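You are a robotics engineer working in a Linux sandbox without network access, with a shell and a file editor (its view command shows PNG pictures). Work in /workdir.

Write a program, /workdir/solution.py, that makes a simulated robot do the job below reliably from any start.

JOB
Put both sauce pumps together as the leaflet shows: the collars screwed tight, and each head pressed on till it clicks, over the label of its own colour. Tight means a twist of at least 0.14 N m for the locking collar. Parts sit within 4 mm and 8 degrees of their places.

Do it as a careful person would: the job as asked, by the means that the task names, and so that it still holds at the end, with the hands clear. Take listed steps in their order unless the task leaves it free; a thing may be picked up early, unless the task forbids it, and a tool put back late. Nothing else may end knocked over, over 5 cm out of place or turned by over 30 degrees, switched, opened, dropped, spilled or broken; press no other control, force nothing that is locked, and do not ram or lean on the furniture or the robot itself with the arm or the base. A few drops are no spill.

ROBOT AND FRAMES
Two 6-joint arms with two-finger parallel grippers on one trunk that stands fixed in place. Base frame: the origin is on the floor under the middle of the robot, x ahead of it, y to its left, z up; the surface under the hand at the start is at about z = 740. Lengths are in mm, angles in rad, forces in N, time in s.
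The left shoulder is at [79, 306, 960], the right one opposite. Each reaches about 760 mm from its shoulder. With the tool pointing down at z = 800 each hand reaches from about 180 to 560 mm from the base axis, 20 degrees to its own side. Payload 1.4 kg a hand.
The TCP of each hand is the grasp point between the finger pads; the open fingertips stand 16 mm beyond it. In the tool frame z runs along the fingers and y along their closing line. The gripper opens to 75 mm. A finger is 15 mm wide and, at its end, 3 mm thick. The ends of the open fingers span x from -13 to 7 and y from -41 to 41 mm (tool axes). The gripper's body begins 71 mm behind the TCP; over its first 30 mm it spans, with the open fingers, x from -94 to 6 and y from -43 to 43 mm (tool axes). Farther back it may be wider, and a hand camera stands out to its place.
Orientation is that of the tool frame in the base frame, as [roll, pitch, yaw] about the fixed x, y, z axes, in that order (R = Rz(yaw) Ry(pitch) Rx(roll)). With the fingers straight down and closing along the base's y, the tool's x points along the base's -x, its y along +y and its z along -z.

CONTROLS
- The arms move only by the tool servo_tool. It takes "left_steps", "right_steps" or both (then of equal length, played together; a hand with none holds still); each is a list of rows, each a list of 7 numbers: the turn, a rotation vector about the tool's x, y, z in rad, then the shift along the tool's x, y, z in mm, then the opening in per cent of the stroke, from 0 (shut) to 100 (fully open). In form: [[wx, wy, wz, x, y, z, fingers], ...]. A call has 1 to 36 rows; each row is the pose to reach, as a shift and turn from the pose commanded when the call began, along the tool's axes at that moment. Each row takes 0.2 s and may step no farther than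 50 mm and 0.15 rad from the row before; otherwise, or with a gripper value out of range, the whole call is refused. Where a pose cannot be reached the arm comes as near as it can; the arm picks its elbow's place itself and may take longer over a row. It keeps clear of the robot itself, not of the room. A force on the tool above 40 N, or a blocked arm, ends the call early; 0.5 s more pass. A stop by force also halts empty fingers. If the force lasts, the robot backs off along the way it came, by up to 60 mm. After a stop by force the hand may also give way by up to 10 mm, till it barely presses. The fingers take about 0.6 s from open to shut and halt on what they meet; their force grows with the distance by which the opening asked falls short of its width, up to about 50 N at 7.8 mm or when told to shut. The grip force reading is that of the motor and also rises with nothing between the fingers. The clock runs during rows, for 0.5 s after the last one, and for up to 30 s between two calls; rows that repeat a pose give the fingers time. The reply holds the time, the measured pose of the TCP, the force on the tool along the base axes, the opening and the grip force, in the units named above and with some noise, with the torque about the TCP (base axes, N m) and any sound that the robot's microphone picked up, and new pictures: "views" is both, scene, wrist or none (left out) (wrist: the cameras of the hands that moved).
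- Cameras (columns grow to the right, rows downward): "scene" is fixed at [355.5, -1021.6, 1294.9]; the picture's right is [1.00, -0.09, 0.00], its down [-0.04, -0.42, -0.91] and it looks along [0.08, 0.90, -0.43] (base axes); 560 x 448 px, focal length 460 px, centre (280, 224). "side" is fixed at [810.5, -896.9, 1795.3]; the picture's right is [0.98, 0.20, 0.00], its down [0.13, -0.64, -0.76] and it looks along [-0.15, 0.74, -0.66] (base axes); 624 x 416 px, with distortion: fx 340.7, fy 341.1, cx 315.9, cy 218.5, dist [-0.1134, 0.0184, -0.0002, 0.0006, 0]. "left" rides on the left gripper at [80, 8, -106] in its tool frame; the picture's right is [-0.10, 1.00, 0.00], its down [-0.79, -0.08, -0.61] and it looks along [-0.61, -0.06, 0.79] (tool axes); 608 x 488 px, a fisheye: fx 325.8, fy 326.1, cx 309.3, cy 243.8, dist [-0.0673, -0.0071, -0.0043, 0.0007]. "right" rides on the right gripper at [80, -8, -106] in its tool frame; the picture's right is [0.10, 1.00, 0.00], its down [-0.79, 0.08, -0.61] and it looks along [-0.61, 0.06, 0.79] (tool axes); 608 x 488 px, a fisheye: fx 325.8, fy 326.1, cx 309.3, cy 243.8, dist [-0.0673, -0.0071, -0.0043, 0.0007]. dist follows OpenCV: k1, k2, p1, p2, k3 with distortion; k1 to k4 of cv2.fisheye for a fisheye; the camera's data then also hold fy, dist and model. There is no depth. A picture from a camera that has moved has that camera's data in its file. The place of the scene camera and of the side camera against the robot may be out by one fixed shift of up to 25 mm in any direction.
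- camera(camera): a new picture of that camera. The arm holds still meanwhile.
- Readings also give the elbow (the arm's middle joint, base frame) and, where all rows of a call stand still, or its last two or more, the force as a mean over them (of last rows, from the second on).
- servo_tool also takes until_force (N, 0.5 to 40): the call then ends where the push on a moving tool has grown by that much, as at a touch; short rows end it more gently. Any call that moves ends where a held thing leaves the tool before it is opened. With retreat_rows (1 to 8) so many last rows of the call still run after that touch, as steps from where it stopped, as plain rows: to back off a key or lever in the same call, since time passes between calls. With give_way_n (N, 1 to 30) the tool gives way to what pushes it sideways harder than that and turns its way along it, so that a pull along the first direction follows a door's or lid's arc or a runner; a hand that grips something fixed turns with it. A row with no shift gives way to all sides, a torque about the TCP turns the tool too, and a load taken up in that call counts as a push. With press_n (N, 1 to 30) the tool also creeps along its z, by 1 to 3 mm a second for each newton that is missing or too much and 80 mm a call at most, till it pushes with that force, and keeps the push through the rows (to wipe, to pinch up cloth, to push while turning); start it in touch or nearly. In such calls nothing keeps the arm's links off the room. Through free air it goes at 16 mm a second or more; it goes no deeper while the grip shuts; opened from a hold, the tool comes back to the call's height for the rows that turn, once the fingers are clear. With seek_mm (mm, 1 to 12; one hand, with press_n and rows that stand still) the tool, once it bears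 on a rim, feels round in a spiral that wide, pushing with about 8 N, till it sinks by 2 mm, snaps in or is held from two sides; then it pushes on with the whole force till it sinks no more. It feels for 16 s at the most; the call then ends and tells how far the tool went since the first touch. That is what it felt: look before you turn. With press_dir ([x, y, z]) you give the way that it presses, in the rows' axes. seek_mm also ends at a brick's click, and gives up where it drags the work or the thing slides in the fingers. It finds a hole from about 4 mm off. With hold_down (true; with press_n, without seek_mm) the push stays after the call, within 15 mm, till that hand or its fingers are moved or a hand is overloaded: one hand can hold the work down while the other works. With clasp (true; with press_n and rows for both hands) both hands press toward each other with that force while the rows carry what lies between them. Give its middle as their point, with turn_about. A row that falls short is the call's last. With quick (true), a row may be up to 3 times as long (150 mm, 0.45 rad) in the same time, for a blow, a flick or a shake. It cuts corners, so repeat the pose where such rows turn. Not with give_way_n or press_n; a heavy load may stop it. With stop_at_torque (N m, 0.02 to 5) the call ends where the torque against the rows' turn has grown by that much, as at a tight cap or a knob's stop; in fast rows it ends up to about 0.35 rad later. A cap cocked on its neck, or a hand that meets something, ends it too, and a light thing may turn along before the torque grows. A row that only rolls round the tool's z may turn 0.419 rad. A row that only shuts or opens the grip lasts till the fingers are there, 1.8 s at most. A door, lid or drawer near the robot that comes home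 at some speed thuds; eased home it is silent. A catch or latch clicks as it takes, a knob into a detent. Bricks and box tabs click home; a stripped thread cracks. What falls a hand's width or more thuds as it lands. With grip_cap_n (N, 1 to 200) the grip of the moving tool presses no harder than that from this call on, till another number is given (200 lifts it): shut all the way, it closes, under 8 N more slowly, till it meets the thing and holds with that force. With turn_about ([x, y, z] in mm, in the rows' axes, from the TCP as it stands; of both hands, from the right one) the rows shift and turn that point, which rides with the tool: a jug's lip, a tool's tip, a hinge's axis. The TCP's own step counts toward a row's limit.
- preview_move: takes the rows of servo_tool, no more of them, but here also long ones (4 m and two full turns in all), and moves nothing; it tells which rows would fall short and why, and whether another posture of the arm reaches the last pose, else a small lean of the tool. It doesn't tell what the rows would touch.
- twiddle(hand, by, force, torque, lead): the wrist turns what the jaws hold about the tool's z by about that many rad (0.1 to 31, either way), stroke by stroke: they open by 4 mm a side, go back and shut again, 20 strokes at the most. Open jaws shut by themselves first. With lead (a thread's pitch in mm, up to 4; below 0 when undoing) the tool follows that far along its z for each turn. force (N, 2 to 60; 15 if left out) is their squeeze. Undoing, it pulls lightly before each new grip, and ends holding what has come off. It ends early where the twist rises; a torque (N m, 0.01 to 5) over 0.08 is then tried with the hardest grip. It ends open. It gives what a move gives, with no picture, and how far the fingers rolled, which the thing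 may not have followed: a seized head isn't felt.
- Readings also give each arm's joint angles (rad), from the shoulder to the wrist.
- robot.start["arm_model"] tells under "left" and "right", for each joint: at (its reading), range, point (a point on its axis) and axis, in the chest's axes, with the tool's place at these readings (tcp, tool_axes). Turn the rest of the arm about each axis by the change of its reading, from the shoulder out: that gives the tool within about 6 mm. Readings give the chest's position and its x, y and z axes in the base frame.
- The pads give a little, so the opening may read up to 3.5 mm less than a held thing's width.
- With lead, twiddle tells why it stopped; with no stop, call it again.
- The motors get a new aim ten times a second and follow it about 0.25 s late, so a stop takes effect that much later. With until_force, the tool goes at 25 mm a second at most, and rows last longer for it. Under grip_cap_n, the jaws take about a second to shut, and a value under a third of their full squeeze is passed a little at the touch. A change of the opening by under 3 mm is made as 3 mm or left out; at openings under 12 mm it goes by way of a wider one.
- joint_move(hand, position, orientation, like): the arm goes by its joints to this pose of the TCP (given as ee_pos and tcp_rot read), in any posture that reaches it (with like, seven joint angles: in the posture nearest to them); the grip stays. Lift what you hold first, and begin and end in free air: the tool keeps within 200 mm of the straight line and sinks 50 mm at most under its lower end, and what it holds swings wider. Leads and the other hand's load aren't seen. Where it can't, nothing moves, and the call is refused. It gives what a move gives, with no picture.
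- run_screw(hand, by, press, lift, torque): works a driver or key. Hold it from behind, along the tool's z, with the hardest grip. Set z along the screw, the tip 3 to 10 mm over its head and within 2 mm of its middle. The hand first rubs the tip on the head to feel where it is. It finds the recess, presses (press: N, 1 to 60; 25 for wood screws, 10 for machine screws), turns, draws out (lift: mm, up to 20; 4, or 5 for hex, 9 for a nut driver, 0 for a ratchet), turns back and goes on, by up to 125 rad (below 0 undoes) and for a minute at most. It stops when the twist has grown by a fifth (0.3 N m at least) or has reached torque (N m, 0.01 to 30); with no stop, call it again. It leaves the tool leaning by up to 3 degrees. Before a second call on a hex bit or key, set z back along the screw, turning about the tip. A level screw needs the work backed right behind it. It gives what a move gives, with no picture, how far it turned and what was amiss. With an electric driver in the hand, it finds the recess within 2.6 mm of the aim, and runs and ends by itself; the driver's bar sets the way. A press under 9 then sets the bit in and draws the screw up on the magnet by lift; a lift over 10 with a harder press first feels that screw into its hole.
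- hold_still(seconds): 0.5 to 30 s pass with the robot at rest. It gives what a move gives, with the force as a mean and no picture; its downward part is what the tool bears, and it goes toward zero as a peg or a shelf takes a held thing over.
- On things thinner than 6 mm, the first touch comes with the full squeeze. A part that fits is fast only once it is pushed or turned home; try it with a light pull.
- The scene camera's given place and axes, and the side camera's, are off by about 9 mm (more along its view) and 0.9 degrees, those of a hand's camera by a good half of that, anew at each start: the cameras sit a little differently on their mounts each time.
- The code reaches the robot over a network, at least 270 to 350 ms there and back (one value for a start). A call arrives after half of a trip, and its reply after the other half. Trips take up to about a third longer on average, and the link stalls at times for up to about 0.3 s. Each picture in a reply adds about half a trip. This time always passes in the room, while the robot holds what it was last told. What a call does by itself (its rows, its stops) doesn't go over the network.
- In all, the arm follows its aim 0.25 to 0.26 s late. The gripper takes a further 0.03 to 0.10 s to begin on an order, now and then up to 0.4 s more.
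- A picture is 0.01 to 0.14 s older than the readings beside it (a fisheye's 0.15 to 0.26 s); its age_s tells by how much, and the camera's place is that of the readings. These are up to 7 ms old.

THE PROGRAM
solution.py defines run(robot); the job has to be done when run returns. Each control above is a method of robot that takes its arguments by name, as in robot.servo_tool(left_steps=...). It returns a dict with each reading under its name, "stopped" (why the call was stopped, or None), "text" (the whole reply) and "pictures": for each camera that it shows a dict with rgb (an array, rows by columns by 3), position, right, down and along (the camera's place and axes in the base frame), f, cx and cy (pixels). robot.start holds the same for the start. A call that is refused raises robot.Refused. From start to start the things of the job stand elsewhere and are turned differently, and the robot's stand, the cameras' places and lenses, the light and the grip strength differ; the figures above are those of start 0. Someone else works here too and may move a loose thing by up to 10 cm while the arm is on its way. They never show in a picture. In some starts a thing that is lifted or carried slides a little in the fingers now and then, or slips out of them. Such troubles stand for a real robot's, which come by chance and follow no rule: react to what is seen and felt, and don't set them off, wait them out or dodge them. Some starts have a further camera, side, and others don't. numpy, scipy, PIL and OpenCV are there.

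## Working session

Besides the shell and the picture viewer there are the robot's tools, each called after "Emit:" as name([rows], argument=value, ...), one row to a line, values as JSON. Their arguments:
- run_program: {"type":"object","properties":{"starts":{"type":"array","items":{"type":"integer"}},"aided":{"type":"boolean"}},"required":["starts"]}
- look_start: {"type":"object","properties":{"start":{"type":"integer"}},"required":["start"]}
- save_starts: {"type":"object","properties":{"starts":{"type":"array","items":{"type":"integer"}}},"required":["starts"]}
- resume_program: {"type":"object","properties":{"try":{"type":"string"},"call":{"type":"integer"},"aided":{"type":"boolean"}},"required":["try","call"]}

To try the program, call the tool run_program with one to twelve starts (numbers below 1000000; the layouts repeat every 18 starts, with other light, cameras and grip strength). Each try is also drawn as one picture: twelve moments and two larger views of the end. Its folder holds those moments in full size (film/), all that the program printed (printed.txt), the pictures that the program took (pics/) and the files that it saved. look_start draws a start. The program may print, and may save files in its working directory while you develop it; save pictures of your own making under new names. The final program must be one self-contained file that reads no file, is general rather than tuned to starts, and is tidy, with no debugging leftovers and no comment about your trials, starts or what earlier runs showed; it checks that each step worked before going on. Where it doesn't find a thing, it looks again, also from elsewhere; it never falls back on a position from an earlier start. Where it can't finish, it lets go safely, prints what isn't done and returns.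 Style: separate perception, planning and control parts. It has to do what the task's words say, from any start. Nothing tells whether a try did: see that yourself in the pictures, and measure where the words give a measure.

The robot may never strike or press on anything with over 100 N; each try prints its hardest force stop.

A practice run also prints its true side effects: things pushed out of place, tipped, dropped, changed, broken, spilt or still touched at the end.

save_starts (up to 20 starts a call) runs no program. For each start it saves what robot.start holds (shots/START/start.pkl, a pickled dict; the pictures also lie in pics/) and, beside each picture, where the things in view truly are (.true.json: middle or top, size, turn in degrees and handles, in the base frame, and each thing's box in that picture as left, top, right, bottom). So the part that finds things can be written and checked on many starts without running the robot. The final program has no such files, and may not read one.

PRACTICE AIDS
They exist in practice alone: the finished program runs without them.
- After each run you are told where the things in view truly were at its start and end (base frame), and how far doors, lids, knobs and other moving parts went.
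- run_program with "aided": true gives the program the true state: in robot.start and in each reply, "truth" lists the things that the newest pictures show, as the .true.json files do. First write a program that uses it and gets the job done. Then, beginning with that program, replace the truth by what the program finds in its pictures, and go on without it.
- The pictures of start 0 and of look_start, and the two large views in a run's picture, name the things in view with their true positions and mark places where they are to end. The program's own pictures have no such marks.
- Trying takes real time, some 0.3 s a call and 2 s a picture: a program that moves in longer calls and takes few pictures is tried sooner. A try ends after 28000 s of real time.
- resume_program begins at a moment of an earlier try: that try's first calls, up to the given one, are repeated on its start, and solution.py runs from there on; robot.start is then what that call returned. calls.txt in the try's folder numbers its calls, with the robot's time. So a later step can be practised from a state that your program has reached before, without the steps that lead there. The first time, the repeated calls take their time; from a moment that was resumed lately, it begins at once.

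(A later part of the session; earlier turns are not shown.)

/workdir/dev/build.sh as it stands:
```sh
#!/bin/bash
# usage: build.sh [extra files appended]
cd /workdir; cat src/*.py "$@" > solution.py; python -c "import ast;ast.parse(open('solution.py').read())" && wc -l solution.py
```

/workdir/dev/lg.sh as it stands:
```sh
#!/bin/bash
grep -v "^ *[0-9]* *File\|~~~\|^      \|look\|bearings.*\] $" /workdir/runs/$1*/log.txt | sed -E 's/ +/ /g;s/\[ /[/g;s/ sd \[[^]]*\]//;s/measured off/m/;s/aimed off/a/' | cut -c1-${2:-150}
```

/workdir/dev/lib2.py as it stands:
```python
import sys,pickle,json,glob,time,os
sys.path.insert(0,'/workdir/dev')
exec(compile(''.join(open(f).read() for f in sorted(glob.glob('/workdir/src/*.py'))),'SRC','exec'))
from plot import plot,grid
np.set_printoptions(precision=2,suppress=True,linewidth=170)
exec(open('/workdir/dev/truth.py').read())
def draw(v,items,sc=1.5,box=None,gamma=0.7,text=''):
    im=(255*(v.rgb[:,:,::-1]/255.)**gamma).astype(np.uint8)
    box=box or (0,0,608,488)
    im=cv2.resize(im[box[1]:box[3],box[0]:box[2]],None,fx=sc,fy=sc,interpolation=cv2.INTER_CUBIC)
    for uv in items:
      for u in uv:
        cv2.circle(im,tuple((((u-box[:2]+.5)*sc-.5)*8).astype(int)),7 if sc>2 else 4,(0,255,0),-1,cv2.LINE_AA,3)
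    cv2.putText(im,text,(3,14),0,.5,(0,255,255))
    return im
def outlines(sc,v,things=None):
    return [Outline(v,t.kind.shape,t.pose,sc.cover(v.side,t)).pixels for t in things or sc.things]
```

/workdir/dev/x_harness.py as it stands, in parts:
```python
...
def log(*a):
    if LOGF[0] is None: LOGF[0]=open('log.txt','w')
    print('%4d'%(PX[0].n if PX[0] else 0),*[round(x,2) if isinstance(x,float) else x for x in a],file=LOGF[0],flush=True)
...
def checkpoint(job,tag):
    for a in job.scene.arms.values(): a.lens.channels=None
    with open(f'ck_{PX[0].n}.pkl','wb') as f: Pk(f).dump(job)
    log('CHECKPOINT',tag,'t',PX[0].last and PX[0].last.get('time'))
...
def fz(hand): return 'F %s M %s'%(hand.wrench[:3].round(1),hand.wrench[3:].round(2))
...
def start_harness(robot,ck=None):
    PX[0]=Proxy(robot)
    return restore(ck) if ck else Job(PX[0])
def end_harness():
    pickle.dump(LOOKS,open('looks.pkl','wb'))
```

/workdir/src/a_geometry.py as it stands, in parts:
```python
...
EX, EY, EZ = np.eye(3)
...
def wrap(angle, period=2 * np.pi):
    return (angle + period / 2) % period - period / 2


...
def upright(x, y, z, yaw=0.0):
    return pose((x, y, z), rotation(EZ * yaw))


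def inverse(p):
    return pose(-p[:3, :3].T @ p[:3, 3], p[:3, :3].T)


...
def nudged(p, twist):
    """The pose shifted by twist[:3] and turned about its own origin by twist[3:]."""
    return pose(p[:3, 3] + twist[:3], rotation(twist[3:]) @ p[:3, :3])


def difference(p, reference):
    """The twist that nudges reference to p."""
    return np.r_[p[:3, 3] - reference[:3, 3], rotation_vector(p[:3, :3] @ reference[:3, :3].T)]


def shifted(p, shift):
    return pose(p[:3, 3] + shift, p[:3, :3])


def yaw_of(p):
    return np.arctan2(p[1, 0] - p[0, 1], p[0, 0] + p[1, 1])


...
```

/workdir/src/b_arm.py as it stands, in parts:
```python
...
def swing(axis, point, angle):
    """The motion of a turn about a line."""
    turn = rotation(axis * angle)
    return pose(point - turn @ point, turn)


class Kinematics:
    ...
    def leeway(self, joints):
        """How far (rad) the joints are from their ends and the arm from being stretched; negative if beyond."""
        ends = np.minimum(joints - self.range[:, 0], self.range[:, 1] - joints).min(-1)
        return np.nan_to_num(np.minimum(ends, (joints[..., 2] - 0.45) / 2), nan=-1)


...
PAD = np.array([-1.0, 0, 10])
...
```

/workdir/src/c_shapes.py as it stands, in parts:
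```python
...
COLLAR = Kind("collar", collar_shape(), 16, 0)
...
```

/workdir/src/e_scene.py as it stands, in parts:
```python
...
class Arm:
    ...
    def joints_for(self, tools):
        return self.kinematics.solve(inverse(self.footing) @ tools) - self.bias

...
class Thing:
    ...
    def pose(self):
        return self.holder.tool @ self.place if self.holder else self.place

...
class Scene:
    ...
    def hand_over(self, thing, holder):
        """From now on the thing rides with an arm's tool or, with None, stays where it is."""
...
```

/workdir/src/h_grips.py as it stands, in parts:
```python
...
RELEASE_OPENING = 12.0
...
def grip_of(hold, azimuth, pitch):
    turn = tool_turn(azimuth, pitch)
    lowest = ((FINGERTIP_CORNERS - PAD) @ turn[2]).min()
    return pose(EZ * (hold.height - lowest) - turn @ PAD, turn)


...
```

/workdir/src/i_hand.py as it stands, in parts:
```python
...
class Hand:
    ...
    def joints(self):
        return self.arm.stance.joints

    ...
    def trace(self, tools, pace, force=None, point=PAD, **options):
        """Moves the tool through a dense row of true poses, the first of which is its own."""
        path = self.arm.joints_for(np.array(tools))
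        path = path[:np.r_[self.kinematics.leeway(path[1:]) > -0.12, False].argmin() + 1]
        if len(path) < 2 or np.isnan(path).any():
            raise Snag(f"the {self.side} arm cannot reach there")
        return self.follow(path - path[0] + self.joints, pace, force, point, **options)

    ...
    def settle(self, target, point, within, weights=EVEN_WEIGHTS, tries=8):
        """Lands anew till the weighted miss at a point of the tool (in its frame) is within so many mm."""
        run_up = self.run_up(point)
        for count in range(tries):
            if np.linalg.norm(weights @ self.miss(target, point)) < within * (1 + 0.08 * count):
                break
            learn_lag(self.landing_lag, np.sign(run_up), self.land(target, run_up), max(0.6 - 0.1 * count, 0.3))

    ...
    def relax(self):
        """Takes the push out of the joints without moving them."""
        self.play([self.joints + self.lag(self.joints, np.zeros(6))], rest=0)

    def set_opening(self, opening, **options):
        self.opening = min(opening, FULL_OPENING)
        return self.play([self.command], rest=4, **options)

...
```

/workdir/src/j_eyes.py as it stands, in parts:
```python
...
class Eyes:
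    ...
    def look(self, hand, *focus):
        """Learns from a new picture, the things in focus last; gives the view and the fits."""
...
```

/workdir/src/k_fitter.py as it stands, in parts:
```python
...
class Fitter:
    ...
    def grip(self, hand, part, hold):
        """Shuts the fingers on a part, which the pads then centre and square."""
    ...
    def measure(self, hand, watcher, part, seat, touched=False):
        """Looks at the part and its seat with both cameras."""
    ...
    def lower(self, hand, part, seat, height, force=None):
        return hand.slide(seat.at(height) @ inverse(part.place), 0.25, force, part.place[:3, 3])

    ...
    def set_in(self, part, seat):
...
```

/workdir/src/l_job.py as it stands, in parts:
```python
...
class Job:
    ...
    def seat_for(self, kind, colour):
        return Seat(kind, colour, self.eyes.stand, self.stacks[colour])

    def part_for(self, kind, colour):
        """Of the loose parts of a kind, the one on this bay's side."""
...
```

```bash
cd /workdir && cat src/d_view.py src/f_finder.py
```

```text
# ======================================================================
# Perception: pictures and the edges in them
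# ======================================================================

BRIGHTNESS = np.array([1, 1, 1, 0]) / 3
# By cue: the mix of log colours and texture that rises on the way out of the thing, and the slope of a clear edge.
CUE_MIX = np.array([BRIGHTNESS, BRIGHTNESS, (-0.9, 1.15, -0.25, 0), (0.15, -0.95, 0.8, 0), (-0.5, -0.5, 1, 0),
                    BRIGHTNESS, (0, 0, 0, -1), -BRIGHTNESS, -BRIGHTNESS], np.float32)
CUE_SLOPE = np.array([0.04, 0.05, 0.06, 0.06, 0.025, 0.04, 0.012, 0.04, 0.04])
UNSIGNED = (ANY, SEAM)
PROFILE_STEP = 0.5
WAYS = np.array([np.cos(np.arange(16) * np.pi / 8), np.sin(np.arange(16) * np.pi / 8)], np.float32)


class View:
    """A picture of a hand camera, with the readings that go with it."""

    def __init__(self, picture, side, stances):
        self.side, self.stances = side, stances
        self.rgb = np.asarray(picture["rgb"])
        self.focal = np.array([picture["f"], picture.get("fy", picture["f"])])
        self.centre = np.array([picture["cx"], picture["cy"]])
        self.distortion = np.asarray(picture["dist"], float)
        colours = np.log(self.rgb.astype(np.float32) + 25)
        grey = colours.mean(-1)
        detail = cv2.GaussianBlur(grey, (0, 0), 0.7) - cv2.GaussianBlur(grey, (0, 0), 2.5)
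        self.channels = np.dstack([colours, cv2.GaussianBlur(np.minimum(np.abs(detail), 0.15), (0, 0), 2.0)])
        self.camera = pose(picture["position"], np.array([picture[k] for k in ("right", "down", "along")]).T)
        self.cover = Bulk()

    def _stretch(self, angle):
        square = angle * angle
        k = self.distortion
        return 1 + square * (k[0] + square * (k[1] + square * (k[2] + square * k[3])))

    def project(self, points):
        local = (np.asarray(points, float) - self.camera[:3, 3]) @ self.camera[:3, :3]
        off = np.hypot(local[..., 0], local[..., 1]) + 1e-9
        angle = np.minimum(np.arctan2(off, local[..., 2]), 1.4)
        return self.centre + self.focal * local[..., :2] * (angle * self._stretch(angle) / off)[..., None]

    def rays(self, pixels):
        flat = (np.asarray(pixels, float) - self.centre) / self.focal
        off = np.linalg.norm(flat, axis=-1) + 1e-9
        angle = off
        for _ in range(8):
            angle = np.minimum(off / self._stretch(angle), 1.4)
        local = np.concatenate([flat * (np.sin(angle) / off)[..., None], np.cos(angle)[..., None]], -1)
        return local @ self.camera[:3, :3].T

    def on_level(self, pixels, z):
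        """Where the pixels' rays meet the level plane at z."""
        rays = self.rays(pixels)
        return self.camera[:3, 3] + rays * ((z - self.camera[2, 3]) / np.minimum(rays[..., 2:], -0.02))

    def in_frame(self, pixels, border=4):
        size = np.array(self.rgb.shape[1::-1])
        inside = ((pixels > border) & (pixels < size - 1 - border)).all(-1)
        return inside & (np.linalg.norm((pixels - self.centre) / self.focal, axis=-1) < 0.93)

    def pixel_rates(self, points):
        """How each point's pixel moves with the point: n x 2 x 3."""
        return np.stack([self.project(points + d / 2) - self.project(points - d / 2) for d in np.eye(3)], -1)

    def sample(self, image, pixels):
        grid = pixels.astype(np.float32)
        return cv2.remap(image, grid[..., 0], grid[..., 1], cv2.INTER_LINEAR, borderMode=cv2.BORDER_REPLICATE)

    def edge_profiles(self, pixels, normals, cues, reach):
        """The edge strength (1: clear) along each normal, from -reach to reach pixels."""
        pad = 6
        count = int(np.ceil(reach / PROFILE_STEP))
        steps = np.arange(-count - pad, count + pad + 1) * PROFILE_STEP
        line = pixels[:, None] + normals[:, None] * steps[:, None]
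        along = (normals[:, ::-1] * (1, -1))[:, None]
        values = sum(self.sample(self.channels, line + along * k) for k in (-1.2, 0, 1.2)) / 3
        if (cues == WIRE).any():
            strip = np.array([self.sample(self.channels, line + along * k) for k in np.arange(-8, 8.1, 1.6)]) @ BRIGHTNESS
            values[..., 3] = np.minimum(np.abs(np.diff(strip, 2, axis=0)), 0.2).mean(0)
        slope = ndimage.gaussian_filter1d(values, 1.4, axis=1, order=1) / PROFILE_STEP
        bend = ndimage.gaussian_filter1d(values[..., :3], 2.0, axis=1, order=2, truncate=6) / PROFILE_STEP ** 2
        signed = np.maximum(np.einsum("nkc,nc->nk", slope, CUE_MIX[cues]), 0)
        unsigned = np.sqrt((slope[..., :3] ** 2 + 2.5 * (cues == SEAM)[:, None, None] * bend ** 2).mean(-1))
        strength = np.where(np.isin(cues, UNSIGNED)[:, None], unsigned, signed) / CUE_SLOPE[cues][:, None]
        return steps[pad:-pad], strength[:, pad:-pad]

    def nearest_edges(self, pixels, normals, cues, reach):
        """How far out the best edge within reach lies from each pixel, and how clear it is (0 to 1)."""
        steps, strength = self.edge_profiles(pixels, normals, cues, reach + 0.5)
        inner = strength[:, 1:-1]
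        peaks = (inner >= strength[:, :-2]) & (inner > strength[:, 2:])
        merit = peaks * np.sqrt(inner) * np.exp(-0.5 * (steps[1:-1] / (0.6 * reach)) ** 2)
        best = merit.argmax(1) + 1
        before, peak, after = (strength[np.arange(len(best)), best + k] for k in (-1, 0, 1))
        offsets = steps[best] + PROFILE_STEP * np.clip(0.5 * (before - after) / (before - 2 * peak + after - 1e-9), -1, 1)
        return offsets, (merit.max(1) > 0) * peak ** 2 / (peak ** 2 + 0.5)


def oriented_edges(channels, cue):
    """Edge strength (0 to 1) for each of sixteen ways of the normal."""
    level = cv2.GaussianBlur(channels @ CUE_MIX[cue], (0, 0), 0.7)
    slope = np.dstack([cv2.Sobel(level, cv2.CV_32F, *order) / 8 for order in ((1, 0), (0, 1))])
    size = np.linalg.norm(slope, axis=-1, keepdims=True) + np.float32(1e-6)
    agreement = ((slope / size).reshape(-1, 2) @ WAYS).reshape(*level.shape, 16)
    if cue in UNSIGNED:
        agreement = np.abs(agreement)
    return np.maximum(5 * agreement - 4, 0) * (size ** 2 / (size ** 2 + np.float32(0.6 * CUE_SLOPE[cue]) ** 2))


def spread_out(maps, halve=False):
    maps = cv2.dilate(maps, np.ones((3, 3), np.uint8))
    return np.ascontiguousarray(maps[::2, ::2]) if halve else cv2.GaussianBlur(maps, (0, 0), 0.9)


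def way_of(normals):
    return np.rint(np.arctan2(normals[:, 1], normals[:, 0]) * 8 / np.pi).astype(int) % 16


class Outline:
    """The edge points of a shape that a view should show, and how they move with the shape's twist."""

    def __init__(self, view, shape, place, cover):
        eye = view.camera[:3, 3]
        rows = shape.seen_from(apply(inverse(place), eye))
        points = apply(place, rows[:, :3])
        shown = np.flatnonzero(view.in_frame(view.project(points)))
        shown = shown[~shape.bulk(place).hides(eye, points[shown], -0.4)]
        shown = shown[~cover.hides(eye, points[shown], 1.2)]
        self.view, self.rows, self.cues = view, rows[shown], rows[shown, 9].astype(int)
        self.share = rows[shown, 10].sum() / rows[:, 10].sum()
        self.move_to(place)

    def move_to(self, place):
        levers, tangents, outs = (self.rows[:, k:k + 3] @ place[:3, :3].T for k in (0, 3, 6))
        self.pixels = self.view.project(levers + place[:3, 3])
        rates = self.view.pixel_rates(levers + place[:3, 3])
        tangents, outs = (np.einsum("nij,nj->ni", rates, v) for v in (tangents, outs))
        normals = unit(tangents[:, ::-1] * (1, -1))
        self.normals = normals * np.where((normals * outs).sum(1) < 0, -1, 1)[:, None]
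        self.weights = np.minimum(1, np.linalg.norm(tangents, axis=1) * self.rows[:, 10] / 5)
        self.rates = np.concatenate([rates, np.cross(levers[:, None], rates)], -1)
        self.normal_rates = np.einsum("ni,nij->nj", self.normals, self.rates)

    def doubt(self, covariance):
        """How many pixels the edges may be off."""
        return np.sqrt(np.percentile(((self.normal_rates @ covariance) * self.normal_rates).sum(1), 80))

    def search(self, covariance):
        """The twist that lays the outline best on the picture's edges, by a swarm of guesses from coarse to fine."""
        chance = np.random.default_rng(0)
        doubt = self.doubt(covariance)
        top_level = int(np.clip(np.log2(doubt / 1.5), 0, 3))
        some = chance.permutation(len(self.pixels))[:260]
        root = np.linalg.cholesky(covariance + np.eye(6) * 1e-10)
        rates, ways, cues = self.rates[some] @ root, way_of(self.normals[some]), self.cues[some]
        weights = self.weights[some] * np.where(cues == ANY, 1, 1.5)
        low = np.maximum(self.pixels.min(0) - 3.5 * doubt - 6, 0).astype(int)
        high = (self.pixels.max(0) + 3.5 * doubt + 6).astype(int)
        crop = self.view.channels[low[1]:high[1], low[0]:high[0]]
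        pyramids = {cue: [oriented_edges(crop, cue)] for cue in set(cues)}
        for pyramid, _ in itertools.product(pyramids.values(), range(top_level)):
            pyramid.append(spread_out(pyramid[-1], halve=True))
        count = 300 * (1 + top_level)
        guesses = chance.normal(size=(count * (2 + top_level), 6)) * 1.2
        guesses[0] = 0
        firmness = np.einsum("nij,nik->jk", rates, rates) / len(rates)
        for level in range(top_level, -1, -1):
            maps = {cue: spread_out(pyramid[level]) for cue, pyramid in pyramids.items()}
            for narrow in (1.6, 1.0, 0.6):
                moved = (guesses @ rates.reshape(-1, 6).T).reshape(len(guesses), -1, 2) + self.pixels[some] - low
                cells = np.rint(moved / 2 ** level).astype(np.int32)
                scores = -(0.002 + 0.3 / self.weights.sum()) * (guesses ** 2).sum(1)
                for cue, strengths in maps.items():
                    of_cue = cues == cue
                    across = cells[:, of_cue, 0].clip(0, strengths.shape[1] - 1)
                    down = cells[:, of_cue, 1].clip(0, strengths.shape[0] - 1)
                    scores += strengths[down, across, ways[of_cue]] @ weights[of_cue] / weights.sum()
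                best = guesses[np.argsort(-scores)[:20]]
                scatter = np.linalg.cholesky(np.linalg.inv(6 * firmness / (narrow * 2 ** level) ** 2 + 5 * np.eye(6)))
                guesses = np.vstack([best, best[chance.integers(0, 20, count)] + chance.normal(size=(count, 6)) @ scatter.T])
        return root @ best[0]


# The twist that fits best, what the picture tells of it (as information matrix and vector),
# the share of the expected edges that were found, and how much edge was expected.
Fit = namedtuple("Fit", "twist information evidence quality extent")
NO_FIT = Fit(np.zeros(6), np.zeros((6, 6)), np.zeros(6), 0.0, 0.0)
PIXEL_NOISE = 0.6
EDGE_BIAS = 0.3


def fit_shape(view, shape, place, covariance, cover):
    """Fits a shape that is expected at a place, within the covariance of its twist."""
    outline = Outline(view, shape, place, cover)
    twist = np.zeros(6)
    for least in (1.3, 8.0):
        if outline.weights.sum() > 6 and outline.doubt(covariance) > least:
            twist = twist + outline.search(covariance / (1 if least < 2 else 16))
            outline = Outline(view, shape, nudged(place, twist), cover)
    if outline.weights.sum() <= 6:
        return NO_FIT
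    prior = block_diag(np.linalg.inv(covariance + np.diag([1e-4] * 3 + [1e-8] * 3)), EDGE_BIAS ** -2)
    for reach in (3.0, 2.2, 1.8):
        offsets, clearness = view.nearest_edges(outline.pixels, outline.normals, outline.cues, reach)
        rates = np.c_[outline.normal_rates, np.where(outline.cues == WIRE, 3, 1)]
        misses = offsets
        offsets = offsets + rates[:, :6] @ twist
        for _ in range(3):
            weights = outline.weights * clearness / (1 + (misses / (0.33 * reach * rates[:, 6] ** 0.5)) ** 2)
            weighted = rates.T * weights / PIXEL_NOISE ** 2
            information, evidence = weighted @ rates, weighted @ offsets
            solution = np.linalg.solve(information + prior, evidence)
            misses = offsets - rates @ solution
        twist = solution[:6]
        outline.move_to(nudged(place, twist))
    of_bias = information[:6, 6] / (information[6, 6] + prior[6, 6])
    found = outline.weights @ (clearness * (np.abs(misses) < rates[:, 6] ** 0.5)) / outline.weights.sum()
    return Fit(twist, information[:6, :6] - np.outer(of_bias, information[6, :6]), evidence[:6] - of_bias * evidence[6],
               found, outline.weights.sum())


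# ======================================================================
# Perception: finding things whose place is not known
# ======================================================================

WORK_AREA = np.array([(150.0, -720.0), (760.0, 800.0)])
STANDING = np.eye(4)


def worth_of_sight(sight):
    """How much a camera tells of a point, from the vector to it: more from near and from above."""
    distance = np.linalg.norm(sight, axis=-1)
    return np.clip(sight[..., 2] / distance * 5 - 2.3, 0, 1) * np.minimum(1, 300 / distance) ** 2


def sight_of(views, points):
    """How well some views together show each point."""
    return sum((view.in_frame(view.project(points), 40) * ~view.cover.hides(view.camera[:3, 3], points, 10)
                * worth_of_sight(view.camera[:3, 3] - points) for view in views), np.zeros(len(points)))


class FloorPlan:
    """Views laid onto level planes, where a thing's level edges show in their true size and place."""

    def __init__(self, views, area=WORK_AREA, cell=1.5):
        self.views, self.cell, self.low = views, cell, area[0]
        self.size = np.ceil((area[1] - area[0]) / cell / 8).astype(int) * 8
        self.clear = [self._clear_pixels(view) for view in views]

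    @staticmethod
    def _clear_pixels(view):
        """Where the picture shows more than the robot's own gripper."""
        rows, columns = view.rgb.shape[:2]
        pixels = np.dstack(np.meshgrid(np.arange(2, columns, 4), np.arange(2, rows, 4))).astype(float)
        eye = view.camera[:3, 3]
        hidden = view.cover.hides(eye, eye + 260 * view.rays(pixels.reshape(-1, 2)), 4).reshape(pixels.shape[:2])
        return cv2.resize((view.in_frame(pixels) & ~hidden).astype(np.float32), (columns, rows))

    def place_of(self, rows, columns):
        return self.low + self.cell * np.stack([columns, rows], -1)

    def layers(self, z):
        """For each view: the window of the plan that it shows at that height, its pixels there, and their weight."""
        columns, rows = np.meshgrid(*(np.arange(3.5, size, 8) for size in self.size))
        points = np.dstack([self.place_of(rows, columns), np.full(rows.shape, z)])
        for view, clear in zip(self.views, self.clear):
            pixels = view.project(points)
            weight = view.in_frame(pixels) * worth_of_sight(view.camera[:3, 3] - points)
            if weight.any():
                coarse = ndimage.find_objects((weight > 0).astype(int))[0]
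                pixels, weight = (cv2.resize(a[coarse].astype(np.float32), None, fx=8, fy=8) for a in (pixels, weight))
                window = tuple(slice(8 * part.start, 8 * part.stop) for part in coarse)
                yield view, window, pixels, cv2.erode(weight * view.sample(clear, pixels), np.ones((7, 7)))

    def edges(self, z, cue):
        total = np.zeros((*self.size[::-1], 16), np.float32)
        weights = np.full(self.size[::-1], 0.25, np.float32)
        for view, window, pixels, weight in self.layers(z):
            total[window] += spread_out(oriented_edges(view.sample(view.channels, pixels), cue)) * weight[..., None]
            weights[window] += weight
        return np.ascontiguousarray(total.transpose(2, 0, 1)) / weights

    def likely_places(self, kind, rest, count):
        """The poses at which a thing that rests in this way matches the plan best."""
        points, outs, cues = level_edges(kind.shape, rest)
        levels = np.round(points[:, 2] / 4) * 4 + TABLE + TRAY_FLOOR / 2
        folds = kind.folds if rest[2, 2] ** 2 > 0.99 else 1
        step = 2.5 * self.cell / np.linalg.norm(points[:, :2], axis=1).max()
        yaws = np.arange(0, 2 * np.pi / folds, max(step, 0.05)) if folds else np.zeros(1)
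        scores = np.zeros((len(yaws), *self.size[::-1]), np.float32)
        pad = int(np.linalg.norm(points[:, :2], axis=1).max() / self.cell) + 2
        for level, cue in set(zip(levels, cues)):
            alike = (levels == level) & (cues == cue)
            if alike.sum() > 2:
                maps = np.pad(self.edges(level, cue), ((0, 0), (pad, pad), (pad, pad)))
                for score, yaw in zip(scores, yaws):
                    turn = rotation(EZ * yaw).T
                    cells = np.rint((points[alike] @ turn)[:, :2] / self.cell).astype(int) + pad
                    for (column, row), way in zip(cells, way_of(outs[alike] @ turn)):
                        score += maps[way, row:row + self.size[1], column:column + self.size[0]]
        best = scores.max(0)
        rows, columns = np.nonzero((best == ndimage.maximum_filter(best, int(16 / self.cell))) & (best > 0))
        order = np.argsort(-best[rows, columns])[:count]
        return [upright(*self.place_of(row, column), TABLE + TRAY_FLOOR / 2, yaws[scores[:, row, column].argmax()]) @ rest
                for row, column in zip(rows[order], columns[order])]

    def cloth(self):
        """The heap of dull red cloth on the table, as slabs where all views show its colour."""
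        pieces = []
        for z in TABLE + np.arange(12.5, 165, 25):
            votes, weights = (np.zeros(self.size[::-1], np.float32) for _ in range(2))
            for view, window, pixels, weight in self.layers(z):
                red, green, blue, _ = np.moveaxis(view.sample(view.channels, pixels), -1, 0)
                votes[window] += weight * ((red - green > 0.2) & (green - blue < 0.2))
                weights[window] += weight
            filled = cv2.morphologyEx((votes > 0.8 * weights + 0.05).astype(np.uint8), cv2.MORPH_CLOSE, np.ones((3, 3)))
            filled = cv2.morphologyEx(filled, cv2.MORPH_OPEN, np.ones((int(42 / self.cell) | 1,) * 2))
            filled = cv2.erode(filled, np.ones((int(10 / self.cell) | 1,) * 2))
            tile = int(70 / self.cell)
            for row, column in itertools.product(*(range(0, size, tile) for size in filled.shape)):
                cells = np.argwhere(filled[row:row + tile, column:column + tile])
                if len(cells) > 4 * tile:
                    corners = self.place_of(*(cv2.convexHull(cells.astype(np.int32))[:, 0] + (row, column)).T)
                    pieces.append((Solid([(*c, z + dz) for c in corners for dz in (-12.5, 12.5)], 12.0), np.eye(4)))
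        return Bulk(pieces)


def level_edges(shape, rest, count=90):
    """Points, ways out and cues of the level edges that a resting thing shows from above."""
    found = []
    for k in range(8):
        eye = apply(inverse(rest), 400 * EZ + 200 * rotation(EZ * (k + 0.5) * np.pi / 4)[0])
        rows = shape.seen_from(eye)
        rows = rows[~shape.bulk(np.eye(4)).hides(eye, rows[:, :3], -0.4)]
        points, tangents, outs = apply(rest, rows[:, :3]), rows[:, 3:6] @ rest[:3, :3].T, rows[:, 6:9] @ rest[:3, :3].T
        across = np.cross(tangents, EZ)
        across *= np.where((across * outs).sum(1) < 0, -1, 1)[:, None]
        found.append(np.c_[points, across, rows[:, 9]][np.abs(tangents[:, 2]) < 0.25])
    found = np.vstack(found)
    found = found[np.random.default_rng(0).permutation(len(found))[:count]]
    return found[:, :3], found[:, 3:6], found[:, 6].astype(int)


def weigh(views, kind, place, cover):
    """Fits a likely place in the nearest views together; gives the pose and how well it fits."""
    middle = apply(place, EZ * kind.height / 2)
    views = [view for view in views if view.in_frame(view.project(middle), 25)
             and not (view.cover + cover).hides(view.camera[:3, 3], middle[None], 0)[0]]
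    views = sorted(views, key=lambda view: np.linalg.norm(view.camera[:3, 3] - middle))[:4]
    for covariance in (spread(2.5, 2.5, 0.01, 0.06), spread(0.6, 0.6, 0.003, 0.01), spread(0.3, 0.3, 0.002, 0.005)):
        fits = [fit_shape(view, kind.shape, place, covariance, view.cover + cover) for view in views] + [NO_FIT]
        information = sum(fit.information for fit in fits) + np.linalg.inv(covariance)
        place = nudged(place, np.linalg.solve(information, sum(fit.evidence for fit in fits)))
    return place, sum(fit.quality * fit.extent for fit in fits) / (sum(fit.extent for fit in fits) + 8)


def sight_stand(scene, views):
    """Finds the stand in one of these views of one arm whose errors are not yet known, and learns from it."""
    best, best_merit = None, 0
    for view in views:
        scene.aim(view)
        for place in FloorPlan([view], cell=4.0).likely_places(STAND, STANDING, 2):
            sight = unit(place[:3, 3] - view.camera[:3, 3])
            covariance = spread(5, 5, 0.05, 0.05) + block_diag(18 ** 2 * np.outer(sight, sight), np.zeros((3, 3)))
            fit = fit_shape(view, STAND.shape, place, covariance, view.cover)
            merit = (fit.quality - 0.45) * fit.extent
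            if merit > best_merit:
                best, best_merit = (view, nudged(place, fit.twist)), merit
    if best is None:
        return None
    view, place = best
    stand = next((thing for thing in scene.things if thing.kind is STAND), None)
    stand = stand or scene.add(STAND, upright(*place[:2, 3], TABLE, yaw_of(place)), spread(50, 0.05, 0.0003, 0.3))
    scene.seen_at(view, stand, place)
    return stand


def trays_of(scene):
    return [thing for thing in scene.things if thing.kind in TRAYS.values()]


def floor_at(scene, point):
    """The height of the tray's floor or the table there."""
    in_tray = any((np.abs(apply(inverse(tray.pose), point)[:2]) < TRAY_HALF).all() for tray in trays_of(scene))
    return TABLE + TRAY_FLOOR * in_tray


def cup_places(scene, kind):
    if kind.name not in CUPS:
        return []
    x, y, _ = CUPS[kind.name]
    return [tray.pose @ pose((x if tray.kind is TRAYS["left"] else -x, y, TRAY_FLOOR)) for tray in trays_of(scene)]


def standing(scene, place):
    return upright(*place[:2, 3], floor_at(scene, place[:3, 3]), yaw_of(place))


def find_trays(scene, views, stand):
    for side, kind in TRAYS.items():
        own = [view for view in views if view.side == side]
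        area = WORK_AREA.copy()
        area[SIDES.index(side), 1] = stand.pose[1, 3]
        places = [upright(*place[:2, 3], TABLE, yaw_of(place) + flip) for flip in (0, np.pi)
                  for place in FloorPlan(own, area, 4.0).likely_places(kind, STANDING, 2)]
        place, quality = max((weigh(own, kind, place, stand.bulk()) for place in places), key=lambda found: found[1])
        if quality > GOOD_FIT:
            scene.add(kind, upright(*place[:2, 3], TABLE, yaw_of(place)), spread(4, 0.05, 0.0003, 0.02))


def find_parts(scene, plan, kind, count):
    """Places for parts of a kind with how well they fit, the best first, apart from the things that are known."""
    known = [thing for thing in scene.things if not thing.lost]
    cover = Bulk(piece for thing in known for piece in thing.bulk().pieces) + scene.clutter
    taken = [(thing.kind, thing.pose) for thing in known if thing not in trays_of(scene)]

    def vacant(place):
        return all(np.linalg.norm((place - other)[:2, 3]) > 15 and kind.shape.bulk(place).gap(sort.shape.bulk(other), 0) > -3
                   for sort, other in taken)

    places = [standing(scene, place) for place in plan.likely_places(kind, STANDING, 3 * count + 3)]
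    weighed = [weigh(plan.views, kind, place, cover) for place in filter(vacant, places + cup_places(scene, kind))]
    found = []
    for place, quality in sorted(weighed, key=lambda entry: -entry[1]):
        if vacant(place):
            found.append((standing(scene, place), quality))
            taken.append((kind, place))
    return found


def learn_layout(scene, views):
    """Finds the stand and the trays in the first views of both arms, and with them the arms' errors."""
    stand = None
    for side in SIDES:
        own = [view for view in views if view.side == side]
        for view in own[:2]:
            scene.study_fingers(view)
        stand = sight_stand(scene, own) or stand
        for view in own:
            scene.study(view, scene.things)
    if stand:
        find_trays(scene, views, stand)
        review(scene, views)
    return stand


def review(scene, views):
    """Goes over all views once more, so that each one's camera is placed by all that is known by now."""
    present = scene.stances()
    for view in views:
        scene.study(view, scene.things)
    scene.doubt_again()
    for side in SIDES:
        for view in [view for view in views if view.side == side][:2]:
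            scene.study_fingers(view)
    for view in views:
        scene.study(view, scene.things)
    scene.take_stances(present)
```

View /workdir/runs/027_start0/film.png

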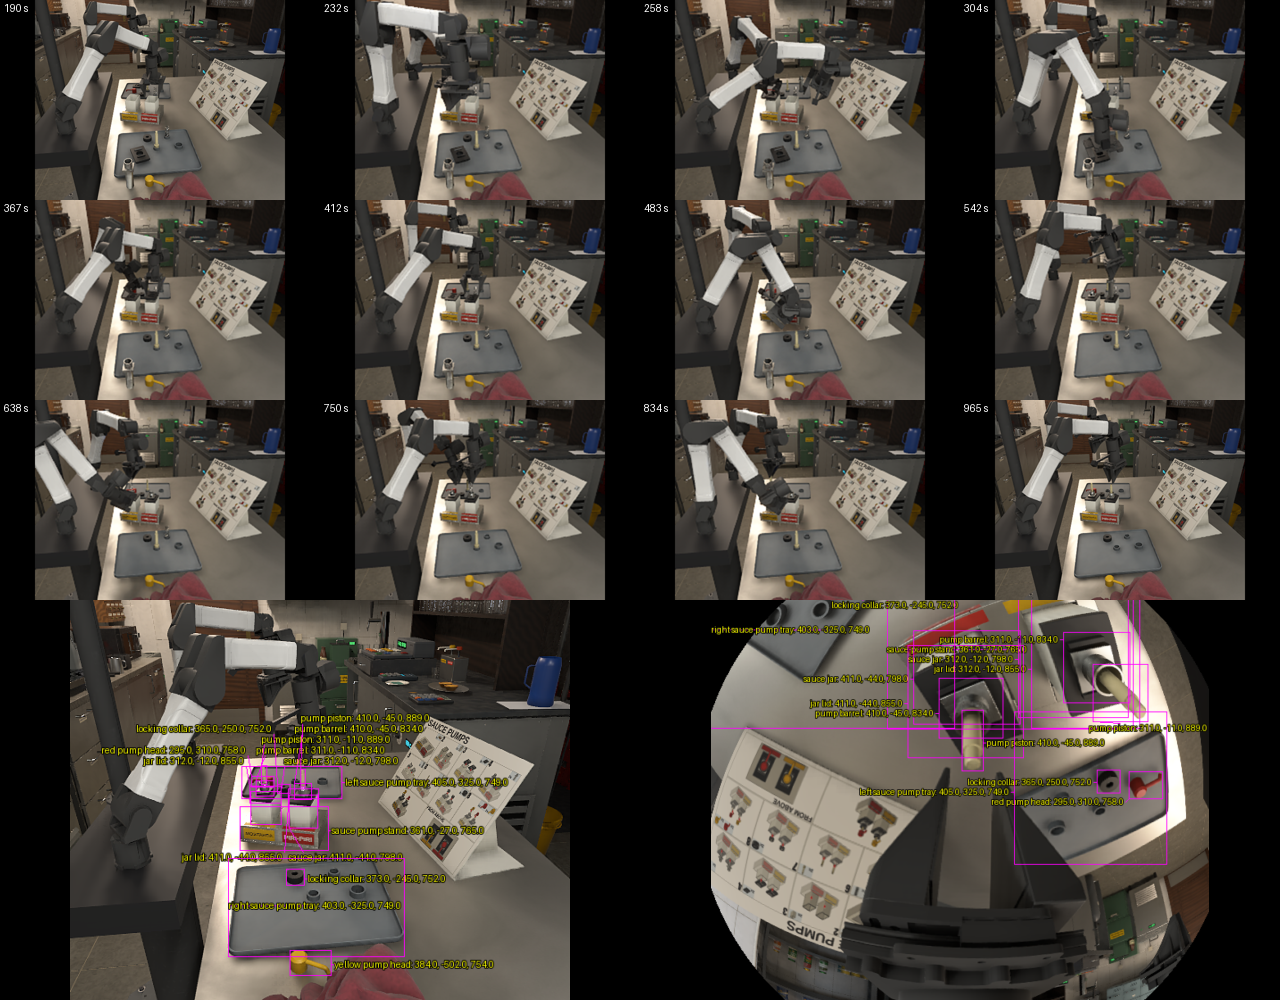

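```bash
cd /workdir && cat > dev/x_a.py <<'EOF'
def run(robot):
    job=start_harness(robot,'/workdir/runs/027_start0/ck_406.pkl')
    f=job.fitter
    try:
        for c in ('yellow',):
            part=job.part_for(COLLAR,c);seat=job.seat_for(COLLAR,c)
            hand,w,leg=f.set_in(part,seat)
            job.tmp=(hand,w,leg,part,seat)
            checkpoint(job,'entered')
            f.lower(hand,part,seat,-20,0);f.measure(hand,w,part,seat,True)
            for force in (2,4):
                f.lower(hand,part,seat,-36,(0,force));f.measure(hand,w,part,seat,True)
            checkpoint(job,'down')
    except Exception:
        log(traceback.format_exc());checkpoint(job,'fail')
    end_harness()
EOF
dev/build.sh dev/x_harness.py dev/x_a.py
```

```text
2210 solution.py
```

Emit:
resume_program(try="027_start0", call=406, aided=true)

```text
start 0: the program ran to its end; ended at 1047 s after 34 calls; force stops 0; side effects: pumps collar mustard is still touched; picture: runs/028_start0/film.png
truly, at the start (base frame, mm): sauce pump stand middle [361.0, -27.0, 765.0], turned -18.0 degrees; sauce jar middle [498.0, 384.0, 796.0], turned -98.0 degrees; jar lid middle [350.0, 403.0, 754.0], turned -98.0 degrees; pump barrel middle [502.0, 300.0, 799.0], turned -98.0 degrees; pump spring middle [453.0, 233.0, 774.0], turned -98.0 degrees; pump piston middle [408.0, 313.0, 788.0], turned -98.0 degrees; sauce jar middle [506.0, -378.0, 796.0], turned 88.0 degrees; jar lid middle [336.0, -351.0, 754.0], turned 16.0 degrees; pump barrel middle [299.0, -495.0, 795.0], turned 175.0 degrees; pump spring middle [463.0, -240.0, 774.0], turned -90.0 degrees; pump piston middle [408.0, -313.0, 788.0], turned -90.0 degrees; locking collar middle [364.0, 250.0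, 752.0], turned -8.0 degrees; yellow pump head middle [384.0, -502.0, 754.0], turned 60.0 degrees; locking collar middle [373.0, -245.0, 752.0], turned 0.0 degrees; red pump head middle [295.0, 310.0, 758.0], turned -98.0 degrees; left sauce pump tray middle [405.0, 326.0, 749.0], turned -98.0 degrees
truly, at the end (base frame, mm): sauce pump stand middle [361.0, -27.0, 765.0], turned -18.0 degrees; sauce jar middle [312.0, -12.0, 798.0], turned 162.0 degrees; jar lid middle [312.0, -12.0, 855.0], turned 161.0 degrees; pump barrel middle [312.0, -11.0, 834.0], turned -109.0 degrees; pump piston middle [312.0, -11.0, 889.0], turned -149.0 degrees; sauce jar middle [411.0, -44.0, 798.0], turned 162.0 degrees; jar lid middle [411.0, -44.0, 855.0], turned 161.0 degrees; pump barrel middle [410.0, -45.0, 834.0], turned -109.0 degrees; pump spring middle [410.0, -44.0, 815.0], turned -62.0 degrees; pump piston middle [410.0, -45.0, 889.0], turned -49.0 degrees; locking collar middle [312.0, -11.0, 891.0], turned -101.0 degrees; yellow pump head middle [384.0, -502.0, 754.0], turned 60.0 degrees; locking collar middle [373.0, -245.0, 752.0], turned 0.0 degrees; red pump head middle [295.0, 310.0, 758.0], turned -98.0 degrees; right sauce pump tray middle [403.0, -325.0, 749.0], turned -90.0 degrees; left sauce pump tray middle [405.0, 325.0, 749.0], turned -98.0 degrees
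```

```bash
cd /workdir && cat runs/028_start0/log.txt | cut -c1-200; cat runs/028_start0/printed.txt | tail -5
```

```text
 406 PICK collar left at [364. 244. 744.] pitch 10 cost 0.8 h 3
 409    bearings 0.72/316 [ 0.8 -0.6  0.3  1.3  2.6  6.7] 
 409   look l *collar:0.86/45
 411    bearings 0.64/346 [0.1 0.2 0.3 1.  1.1 3.6] 
 411   look l lefttra:0.49/184 *collar:0.80/73
 413   look l *collar:0.72/81
 416  gripped 36.8 24.1 place [ 1.9  0.  19.9] F [-0.5  0.1  0.4] M [ 0.03 -0.05  0.01]
 418   look l *collar:0.79/63
 421    bearings 0.71/570 [ 1.2  1.   0.2 -5.5  5.3  2.5] 
 421   look r *piston:0.75/28 *collar:0.94/23
 422    bearings 0.66/439 [ 0.6 -1.  -0.8  1.2 -2.7 -1.4] 
 422   look l *piston:0.49/7 *collar:0.68/62
 422  measured off [-3.2  2.9 25.2] rot [1.  0.3 0.2] sd [0.53 0.47 0.66] supp z 844.7 tilt 0.4 | col [309  -9 952] y-101 t2 pis [311 -11 889] y-149 t1
 423  aimed off [-0.4  0.7  5.6] rot [-0.3 -0.7  0.1] at mouth [-0.67  1.2 ]
 424   look r *piston:0.68/13 *collar:0.96/21
 425    bearings 0.63/490 [ 1.1  0.2 -0.4 -2.8  2.4  1. ] 
 425   look l lefttra:0.36/35 *piston:0.00/0 *collar:0.66/62
 425  measured off [-1.   0.5  6.2] rot [ 0.  -0.8 -0.1] sd [0.39 0.33 0.66] supp z 844.8 tilt 0.4 | col [311 -11 933] y-101 t0 pis [311 -11 889] y-149 t1
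 428  aimed off [ 0.5 -1.2  9. ] rot [-1.1 -0.7  0. ] at mouth [ 0.1  -0.46]
 429  dipped 17.0 off [ 0.3  0.4 -4.7] rot [0.5 0.6 0.1] at mouth [ 0.58 -0.05] F [-0.1  0.5  0.6] M [0.06 0.02 0.01]
 430   look r *piston:0.59/7 *collar:0.96/22
 431   look l lefttra:0.40/37 *piston:0.65/10 *collar:0.73/59
 431  measured off [ 0.5  0.3 -5.9] rot [ 0.4  0.6 -0. ] sd [0.34 0.34 0.78] supp z 845.3 tilt 0.7 | col [312 -11 922] y-101 t2 pis [311 -11 889] y-149 t1
 431 CHECKPOINT entered t 1031.4
 432  lowered -20 (0,) off [  0.6   0.2 -20.8] rot [0.  0.3 0. ] F [ 2.2 -2.7  0.9] M [ 0.02  0.06 -0.01]
 433   look r *piston:0.00/0 *collar:0.93/21
 434   look l *piston:0.70/30 *collar:0.69/42
 434  measured off [  0.5  -0.6 -20.4] rot [ 0.7  0.6 -0.3] sd [0.47 0.55 0.95] supp z 845.4 tilt 1.3 | col [312 -11 907] y-101 t1 pis [311 -11 889] y-149 t1
 435  lowered -36 ((0, 2),) off [ -0.6  -0.  -30.6] rot [-0.4 -0.2 -0.2] F [ 2.1 -2.3  4.2] M [0.01 0.01 0.  ]
 436   look r *piston:0.00/0 *collar:0.92/20
 437   look l *piston:0.79/38 *collar:0.69/49
 437  measured off [ -0.5   0.3 -30.4] rot [-1.3 -0.6  0.1] sd [0.49 0.58 0.99] supp z 845.3 tilt 1.1 | col [311 -10 897] y-101 t1 pis [311 -11 889] y-149 t1
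 438  lowered -36 ((0, 4),) off [  0.3  -0.3 -36.4] rot [-0.1 -0.   0.1] F [-1.6  2.5  3. ] M [-0.03 -0.11  0.02]
 439   look r *piston:0.00/0 *collar:0.92/20
 440   look l *piston:0.59/44 *collar:0.63/46
 440  measured off [ -0.   -0.3 -36.2] rot [-0.5  0.2  0.1] sd [0.48 0.57 1.02] supp z 845.0 tilt 0.9 | col [312 -11 891] y-101 t0 pis [312 -11 889] y-149 t1
 440 CHECKPOINT down t 1046.6
```

```bash
cd /workdir && python dev/vw.py 028 421,436,439,440 70 4 0 2
```

```text
(no output)
```

View /workdir/v/a.jpg

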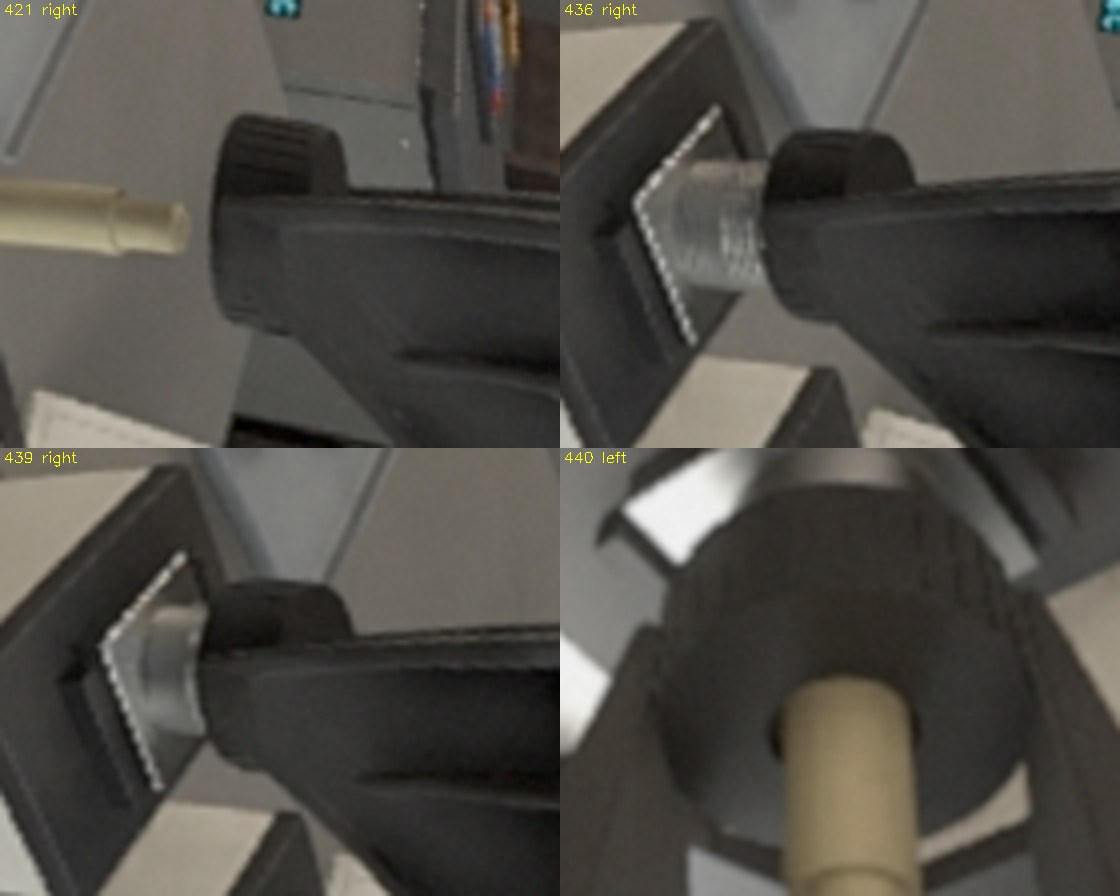

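```bash
cd /workdir && cat > dev/x_a.py <<'EOF'
def turn(hand,part,angle,force,pace=0.6):
    c=part.pose[:3,3].copy();t0=hand.arm.tool
    tools=[shifted(swing(EZ,c,a)@t0,EZ*2.5*a/2/np.pi) for a in np.linspace(0,angle,2+int(abs(angle)/0.04))]
    return hand.trace(tools,pace,force,part.place[:3,3])
def run(robot):
    job=start_harness(robot,'/workdir/runs/028_start0/ck_440.pkl')
    f=job.fitter;hand,w,leg,part,seat=job.tmp
    try:
        log('joints',hand.joints)
        f.lower(hand,part,seat,-38,(0,5));f.measure(hand,w,part,seat,True)
        for k in range(12):
            y0=yaw_of(hand.arm.tool)
            j=hand.arm.joints_for(swing(EZ,part.pose[:3,3],-.5)@hand.arm.tool)
            if not hand.kinematics.leeway(j)>0.03: break
            turn(hand,part,-.5,4)
            log('turned',np.degrees(wrap(yaw_of(hand.arm.tool)-y0)),hand.joints,fz(hand))
            f.measure(hand,None,part,seat,True)
        checkpoint(job,'stroke1')
    except Exception:
        log(traceback.format_exc());checkpoint(job,'fail')
    end_harness()
EOF
dev/build.sh dev/x_harness.py dev/x_a.py
```

```text
2215 solution.py
```

Emit:
resume_program(try="028_start0", call=440, aided=true)

```text
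start 0: the program ran to its end; ended at 1073 s after 11 calls; force stops 0; side effects: pumps collar mustard is still touched; picture: runs/029_start0/film.png
truly, at the start (base frame, mm): sauce pump stand middle [361.0, -27.0, 765.0], turned -18.0 degrees; sauce jar middle [498.0, 384.0, 796.0], turned -98.0 degrees; jar lid middle [350.0, 403.0, 754.0], turned -98.0 degrees; pump barrel middle [502.0, 300.0, 799.0], turned -98.0 degrees; pump spring middle [453.0, 233.0, 774.0], turned -98.0 degrees; pump piston middle [408.0, 313.0, 788.0], turned -98.0 degrees; sauce jar middle [506.0, -378.0, 796.0], turned 88.0 degrees; jar lid middle [336.0, -351.0, 754.0], turned 16.0 degrees; pump barrel middle [299.0, -495.0, 795.0], turned 175.0 degrees; pump spring middle [463.0, -240.0, 774.0], turned -90.0 degrees; pump piston middle [408.0, -313.0, 788.0], turned -90.0 degrees; locking collar middle [364.0, 250.0, 752.0], turned -8.0 degrees; yellow pump head middle [384.0, -502.0, 754.0], turned 60.0 degrees; locking collar middle [373.0, -245.0, 752.0], turned 0.0 degrees; red pump head middle [295.0, 310.0, 758.0], turned -98.0 degrees; left sauce pump tray middle [405.0, 326.0, 749.0], turned -98.0 degrees
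truly, at the end (base frame, mm): sauce pump stand middle [361.0, -27.0, 765.0], turned -18.0 degrees; sauce jar middle [312.0, -12.0, 798.0], turned 161.0 degrees; jar lid middle [312.0, -12.0, 855.0], turned 161.0 degrees; pump barrel middle [311.0, -12.0, 834.0], turned -112.0 degrees; pump piston middle [311.0, -11.0, 889.0], turned -152.0 degrees; sauce jar middle [411.0, -44.0, 798.0], turned 162.0 degrees; jar lid middle [411.0, -44.0, 855.0], turned 161.0 degrees; pump barrel middle [410.0, -45.0, 834.0], turned -109.0 degrees; pump piston middle [410.0, -45.0, 889.0], turned -49.0 degrees; locking collar middle [311.0, -11.0, 891.0], turned 146.0 degrees; yellow pump head middle [384.0, -502.0, 754.0], turned 60.0 degrees; locking collar middle [373.0, -245.0, 752.0], turned 0.0 degrees; red pump head middle [295.0, 310.0, 758.0], turned -98.0 degrees; right sauce pump tray middle [403.0, -325.0, 749.0], turned -90.0 degrees; left sauce pump tray middle [405.0, 325.0, 749.0], turned -98.0 degrees
```

```bash
cd /workdir && dev/lg.sh 029 220
```

```text
 440 joints [0.89 0.57 1.38 1.05 1.61 0.04]
 441 lowered -38 ((0, 5),) off [-0.2 -0.4 -36.5] rot [-0.3 0. -0. ] F [-1.8 3. 6.5] M [-0.11 -0.01 -0.03]
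 443 m [-0.2 -0.1 -35.8] rot [-0.5 0.4 0.2] supp z 844.8 tilt 0.9 | col [312 -11 891] y-101 t0 pis [312 -11 889] y-149 t1
 444 turned -27.1 [0.92 0.56 1.39 1.06 1.54 -0.43] F [0.8 -1.6 3.6] M [0.01 0.05 0.09]
 445 m [0.3 -0.2 -36. ] rot [-0.4 -0.6 -27.1] supp z 844.4 tilt 0.6 | col [311 -11 891] y-129 t0 pis [311 -11 889] y-150 t1
 446 turned -28.29 [0.93 0.55 1.4 1.1 1.48 -0.91] F [1.8 -2.2 4.1] M [0.09 0.03 0.04]
 447 m [0.8 -0.1 -36. ] rot [-0.2 -0.3 -55. ] supp z 844.4 tilt 1.0 | col [311 -12 891] y-158 t0 pis [311 -11 889] y-151 t1
 448 turned -26.24 [0.94 0.54 1.42 1.16 1.45 -1.4 ] F [1.1 -1.3 3.3] M [0.09 0.03 0.1 ]
 449 m [1. -1. -36.4] rot [0.2 -0.6 -83.1] supp z 845.1 tilt 0.7 | col [311 -12 891] y174 t0 pis [311 -11 889] y-152 t1
 450 turned -24.58 [0.93 0.53 1.45 1.23 1.45 -1.91] F [1.1 -1.1 2.7] M [0.03 0.04 0.05]
 451 m [0.9 -1.1 -36.6] rot [0.5 -0.6 -111.2] supp z 845.3 tilt 0.5 | col [311 -12 891] y146 t1 pis [311 -11 889] y-152 t1
 451 CHECKPOINT stroke1 t 1072.8
```

```bash
cd /workdir && cat > dev/x_a.py <<'EOF'
def turn(hand,part,angle,force,pace=0.6,**o):
    c=part.pose[:3,3].copy();t0=hand.arm.tool
    tools=[shifted(swing(EZ,c,a)@t0,EZ*2.5*a/2/np.pi) for a in np.linspace(0,angle,2+int(abs(angle)/0.04))]
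    return hand.trace(tools,pace,force,part.place[:3,3],**o)
def regrip(f,hand,part,seat,hold,azimuth):
    hand.relax();f.scene.hand_over(part,None);hand.set_opening(hold.width+RELEASE_OPENING)
    c=part.pose[:3,3].copy();t0=hand.arm.tool
    goal=upright(*c)@grip_of(hold,azimuth,0)
    angle=(yaw_of(goal@inverse(t0)))%(2*np.pi)
    tw=difference(goal,swing(EZ,c,angle)@t0)
    hand.trace([nudged(swing(EZ,c,a*angle)@t0,a*tw) for a in np.linspace(0,1,60)],1.0)
    f.eyes.look(hand,seat.support,part)
    hand.settle(upright(*part.pose[:3,3])@grip_of(hold,azimuth,0),PAD,1.3)
    f.grip(hand,part,hold)
def run(robot):
    job=start_harness(robot,'/workdir/runs/029_start0/ck_451.pkl')
    f=job.fitter;hand,w,leg,part,seat=job.tmp
    try:
        az=np.radians(np.arange(0,360,5))
        J=hand.arm.joints_for(np.array([upright(*part.pose[:3,3])@grip_of(leg.hold,a,0) for a in az]))
        ok=hand.kinematics.leeway(J)>.1
        a0=az[np.where(ok,J[:,5],-9).argmax()];log('az',np.degrees(a0),ok.sum()*5)
        done=False
        for s in range(6):
            regrip(f,hand,part,seat,leg.hold,a0)
            checkpoint(job,'regripped')
            for k in range(16):
                y0=yaw_of(hand.arm.tool)
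                j=hand.arm.joints_for(swing(EZ,part.pose[:3,3],-.26)@hand.arm.tool)
                if not hand.kinematics.leeway(j)>0.03: break
                turn(hand,part,-.26,3)
                log('turned %.1f j6 %.2f lag6 %.3f z %.1f'%(np.degrees(wrap(yaw_of(hand.arm.tool)-y0)),hand.joints[5],hand.command[5]-hand.joints[5],part.pose[2,3]),fz(hand))
                if k%4==3 or hand.wrench[5]>.2: f.measure(hand,None,part,seat,True)
                if hand.wrench[5]>.5: done=True;break
            if done: break
        checkpoint(job,'end')
    except Exception:
        log(traceback.format_exc());checkpoint(job,'fail')
    end_harness()
EOF
dev/build.sh dev/x_harness.py dev/x_a.py
```

```text
2233 solution.py
```

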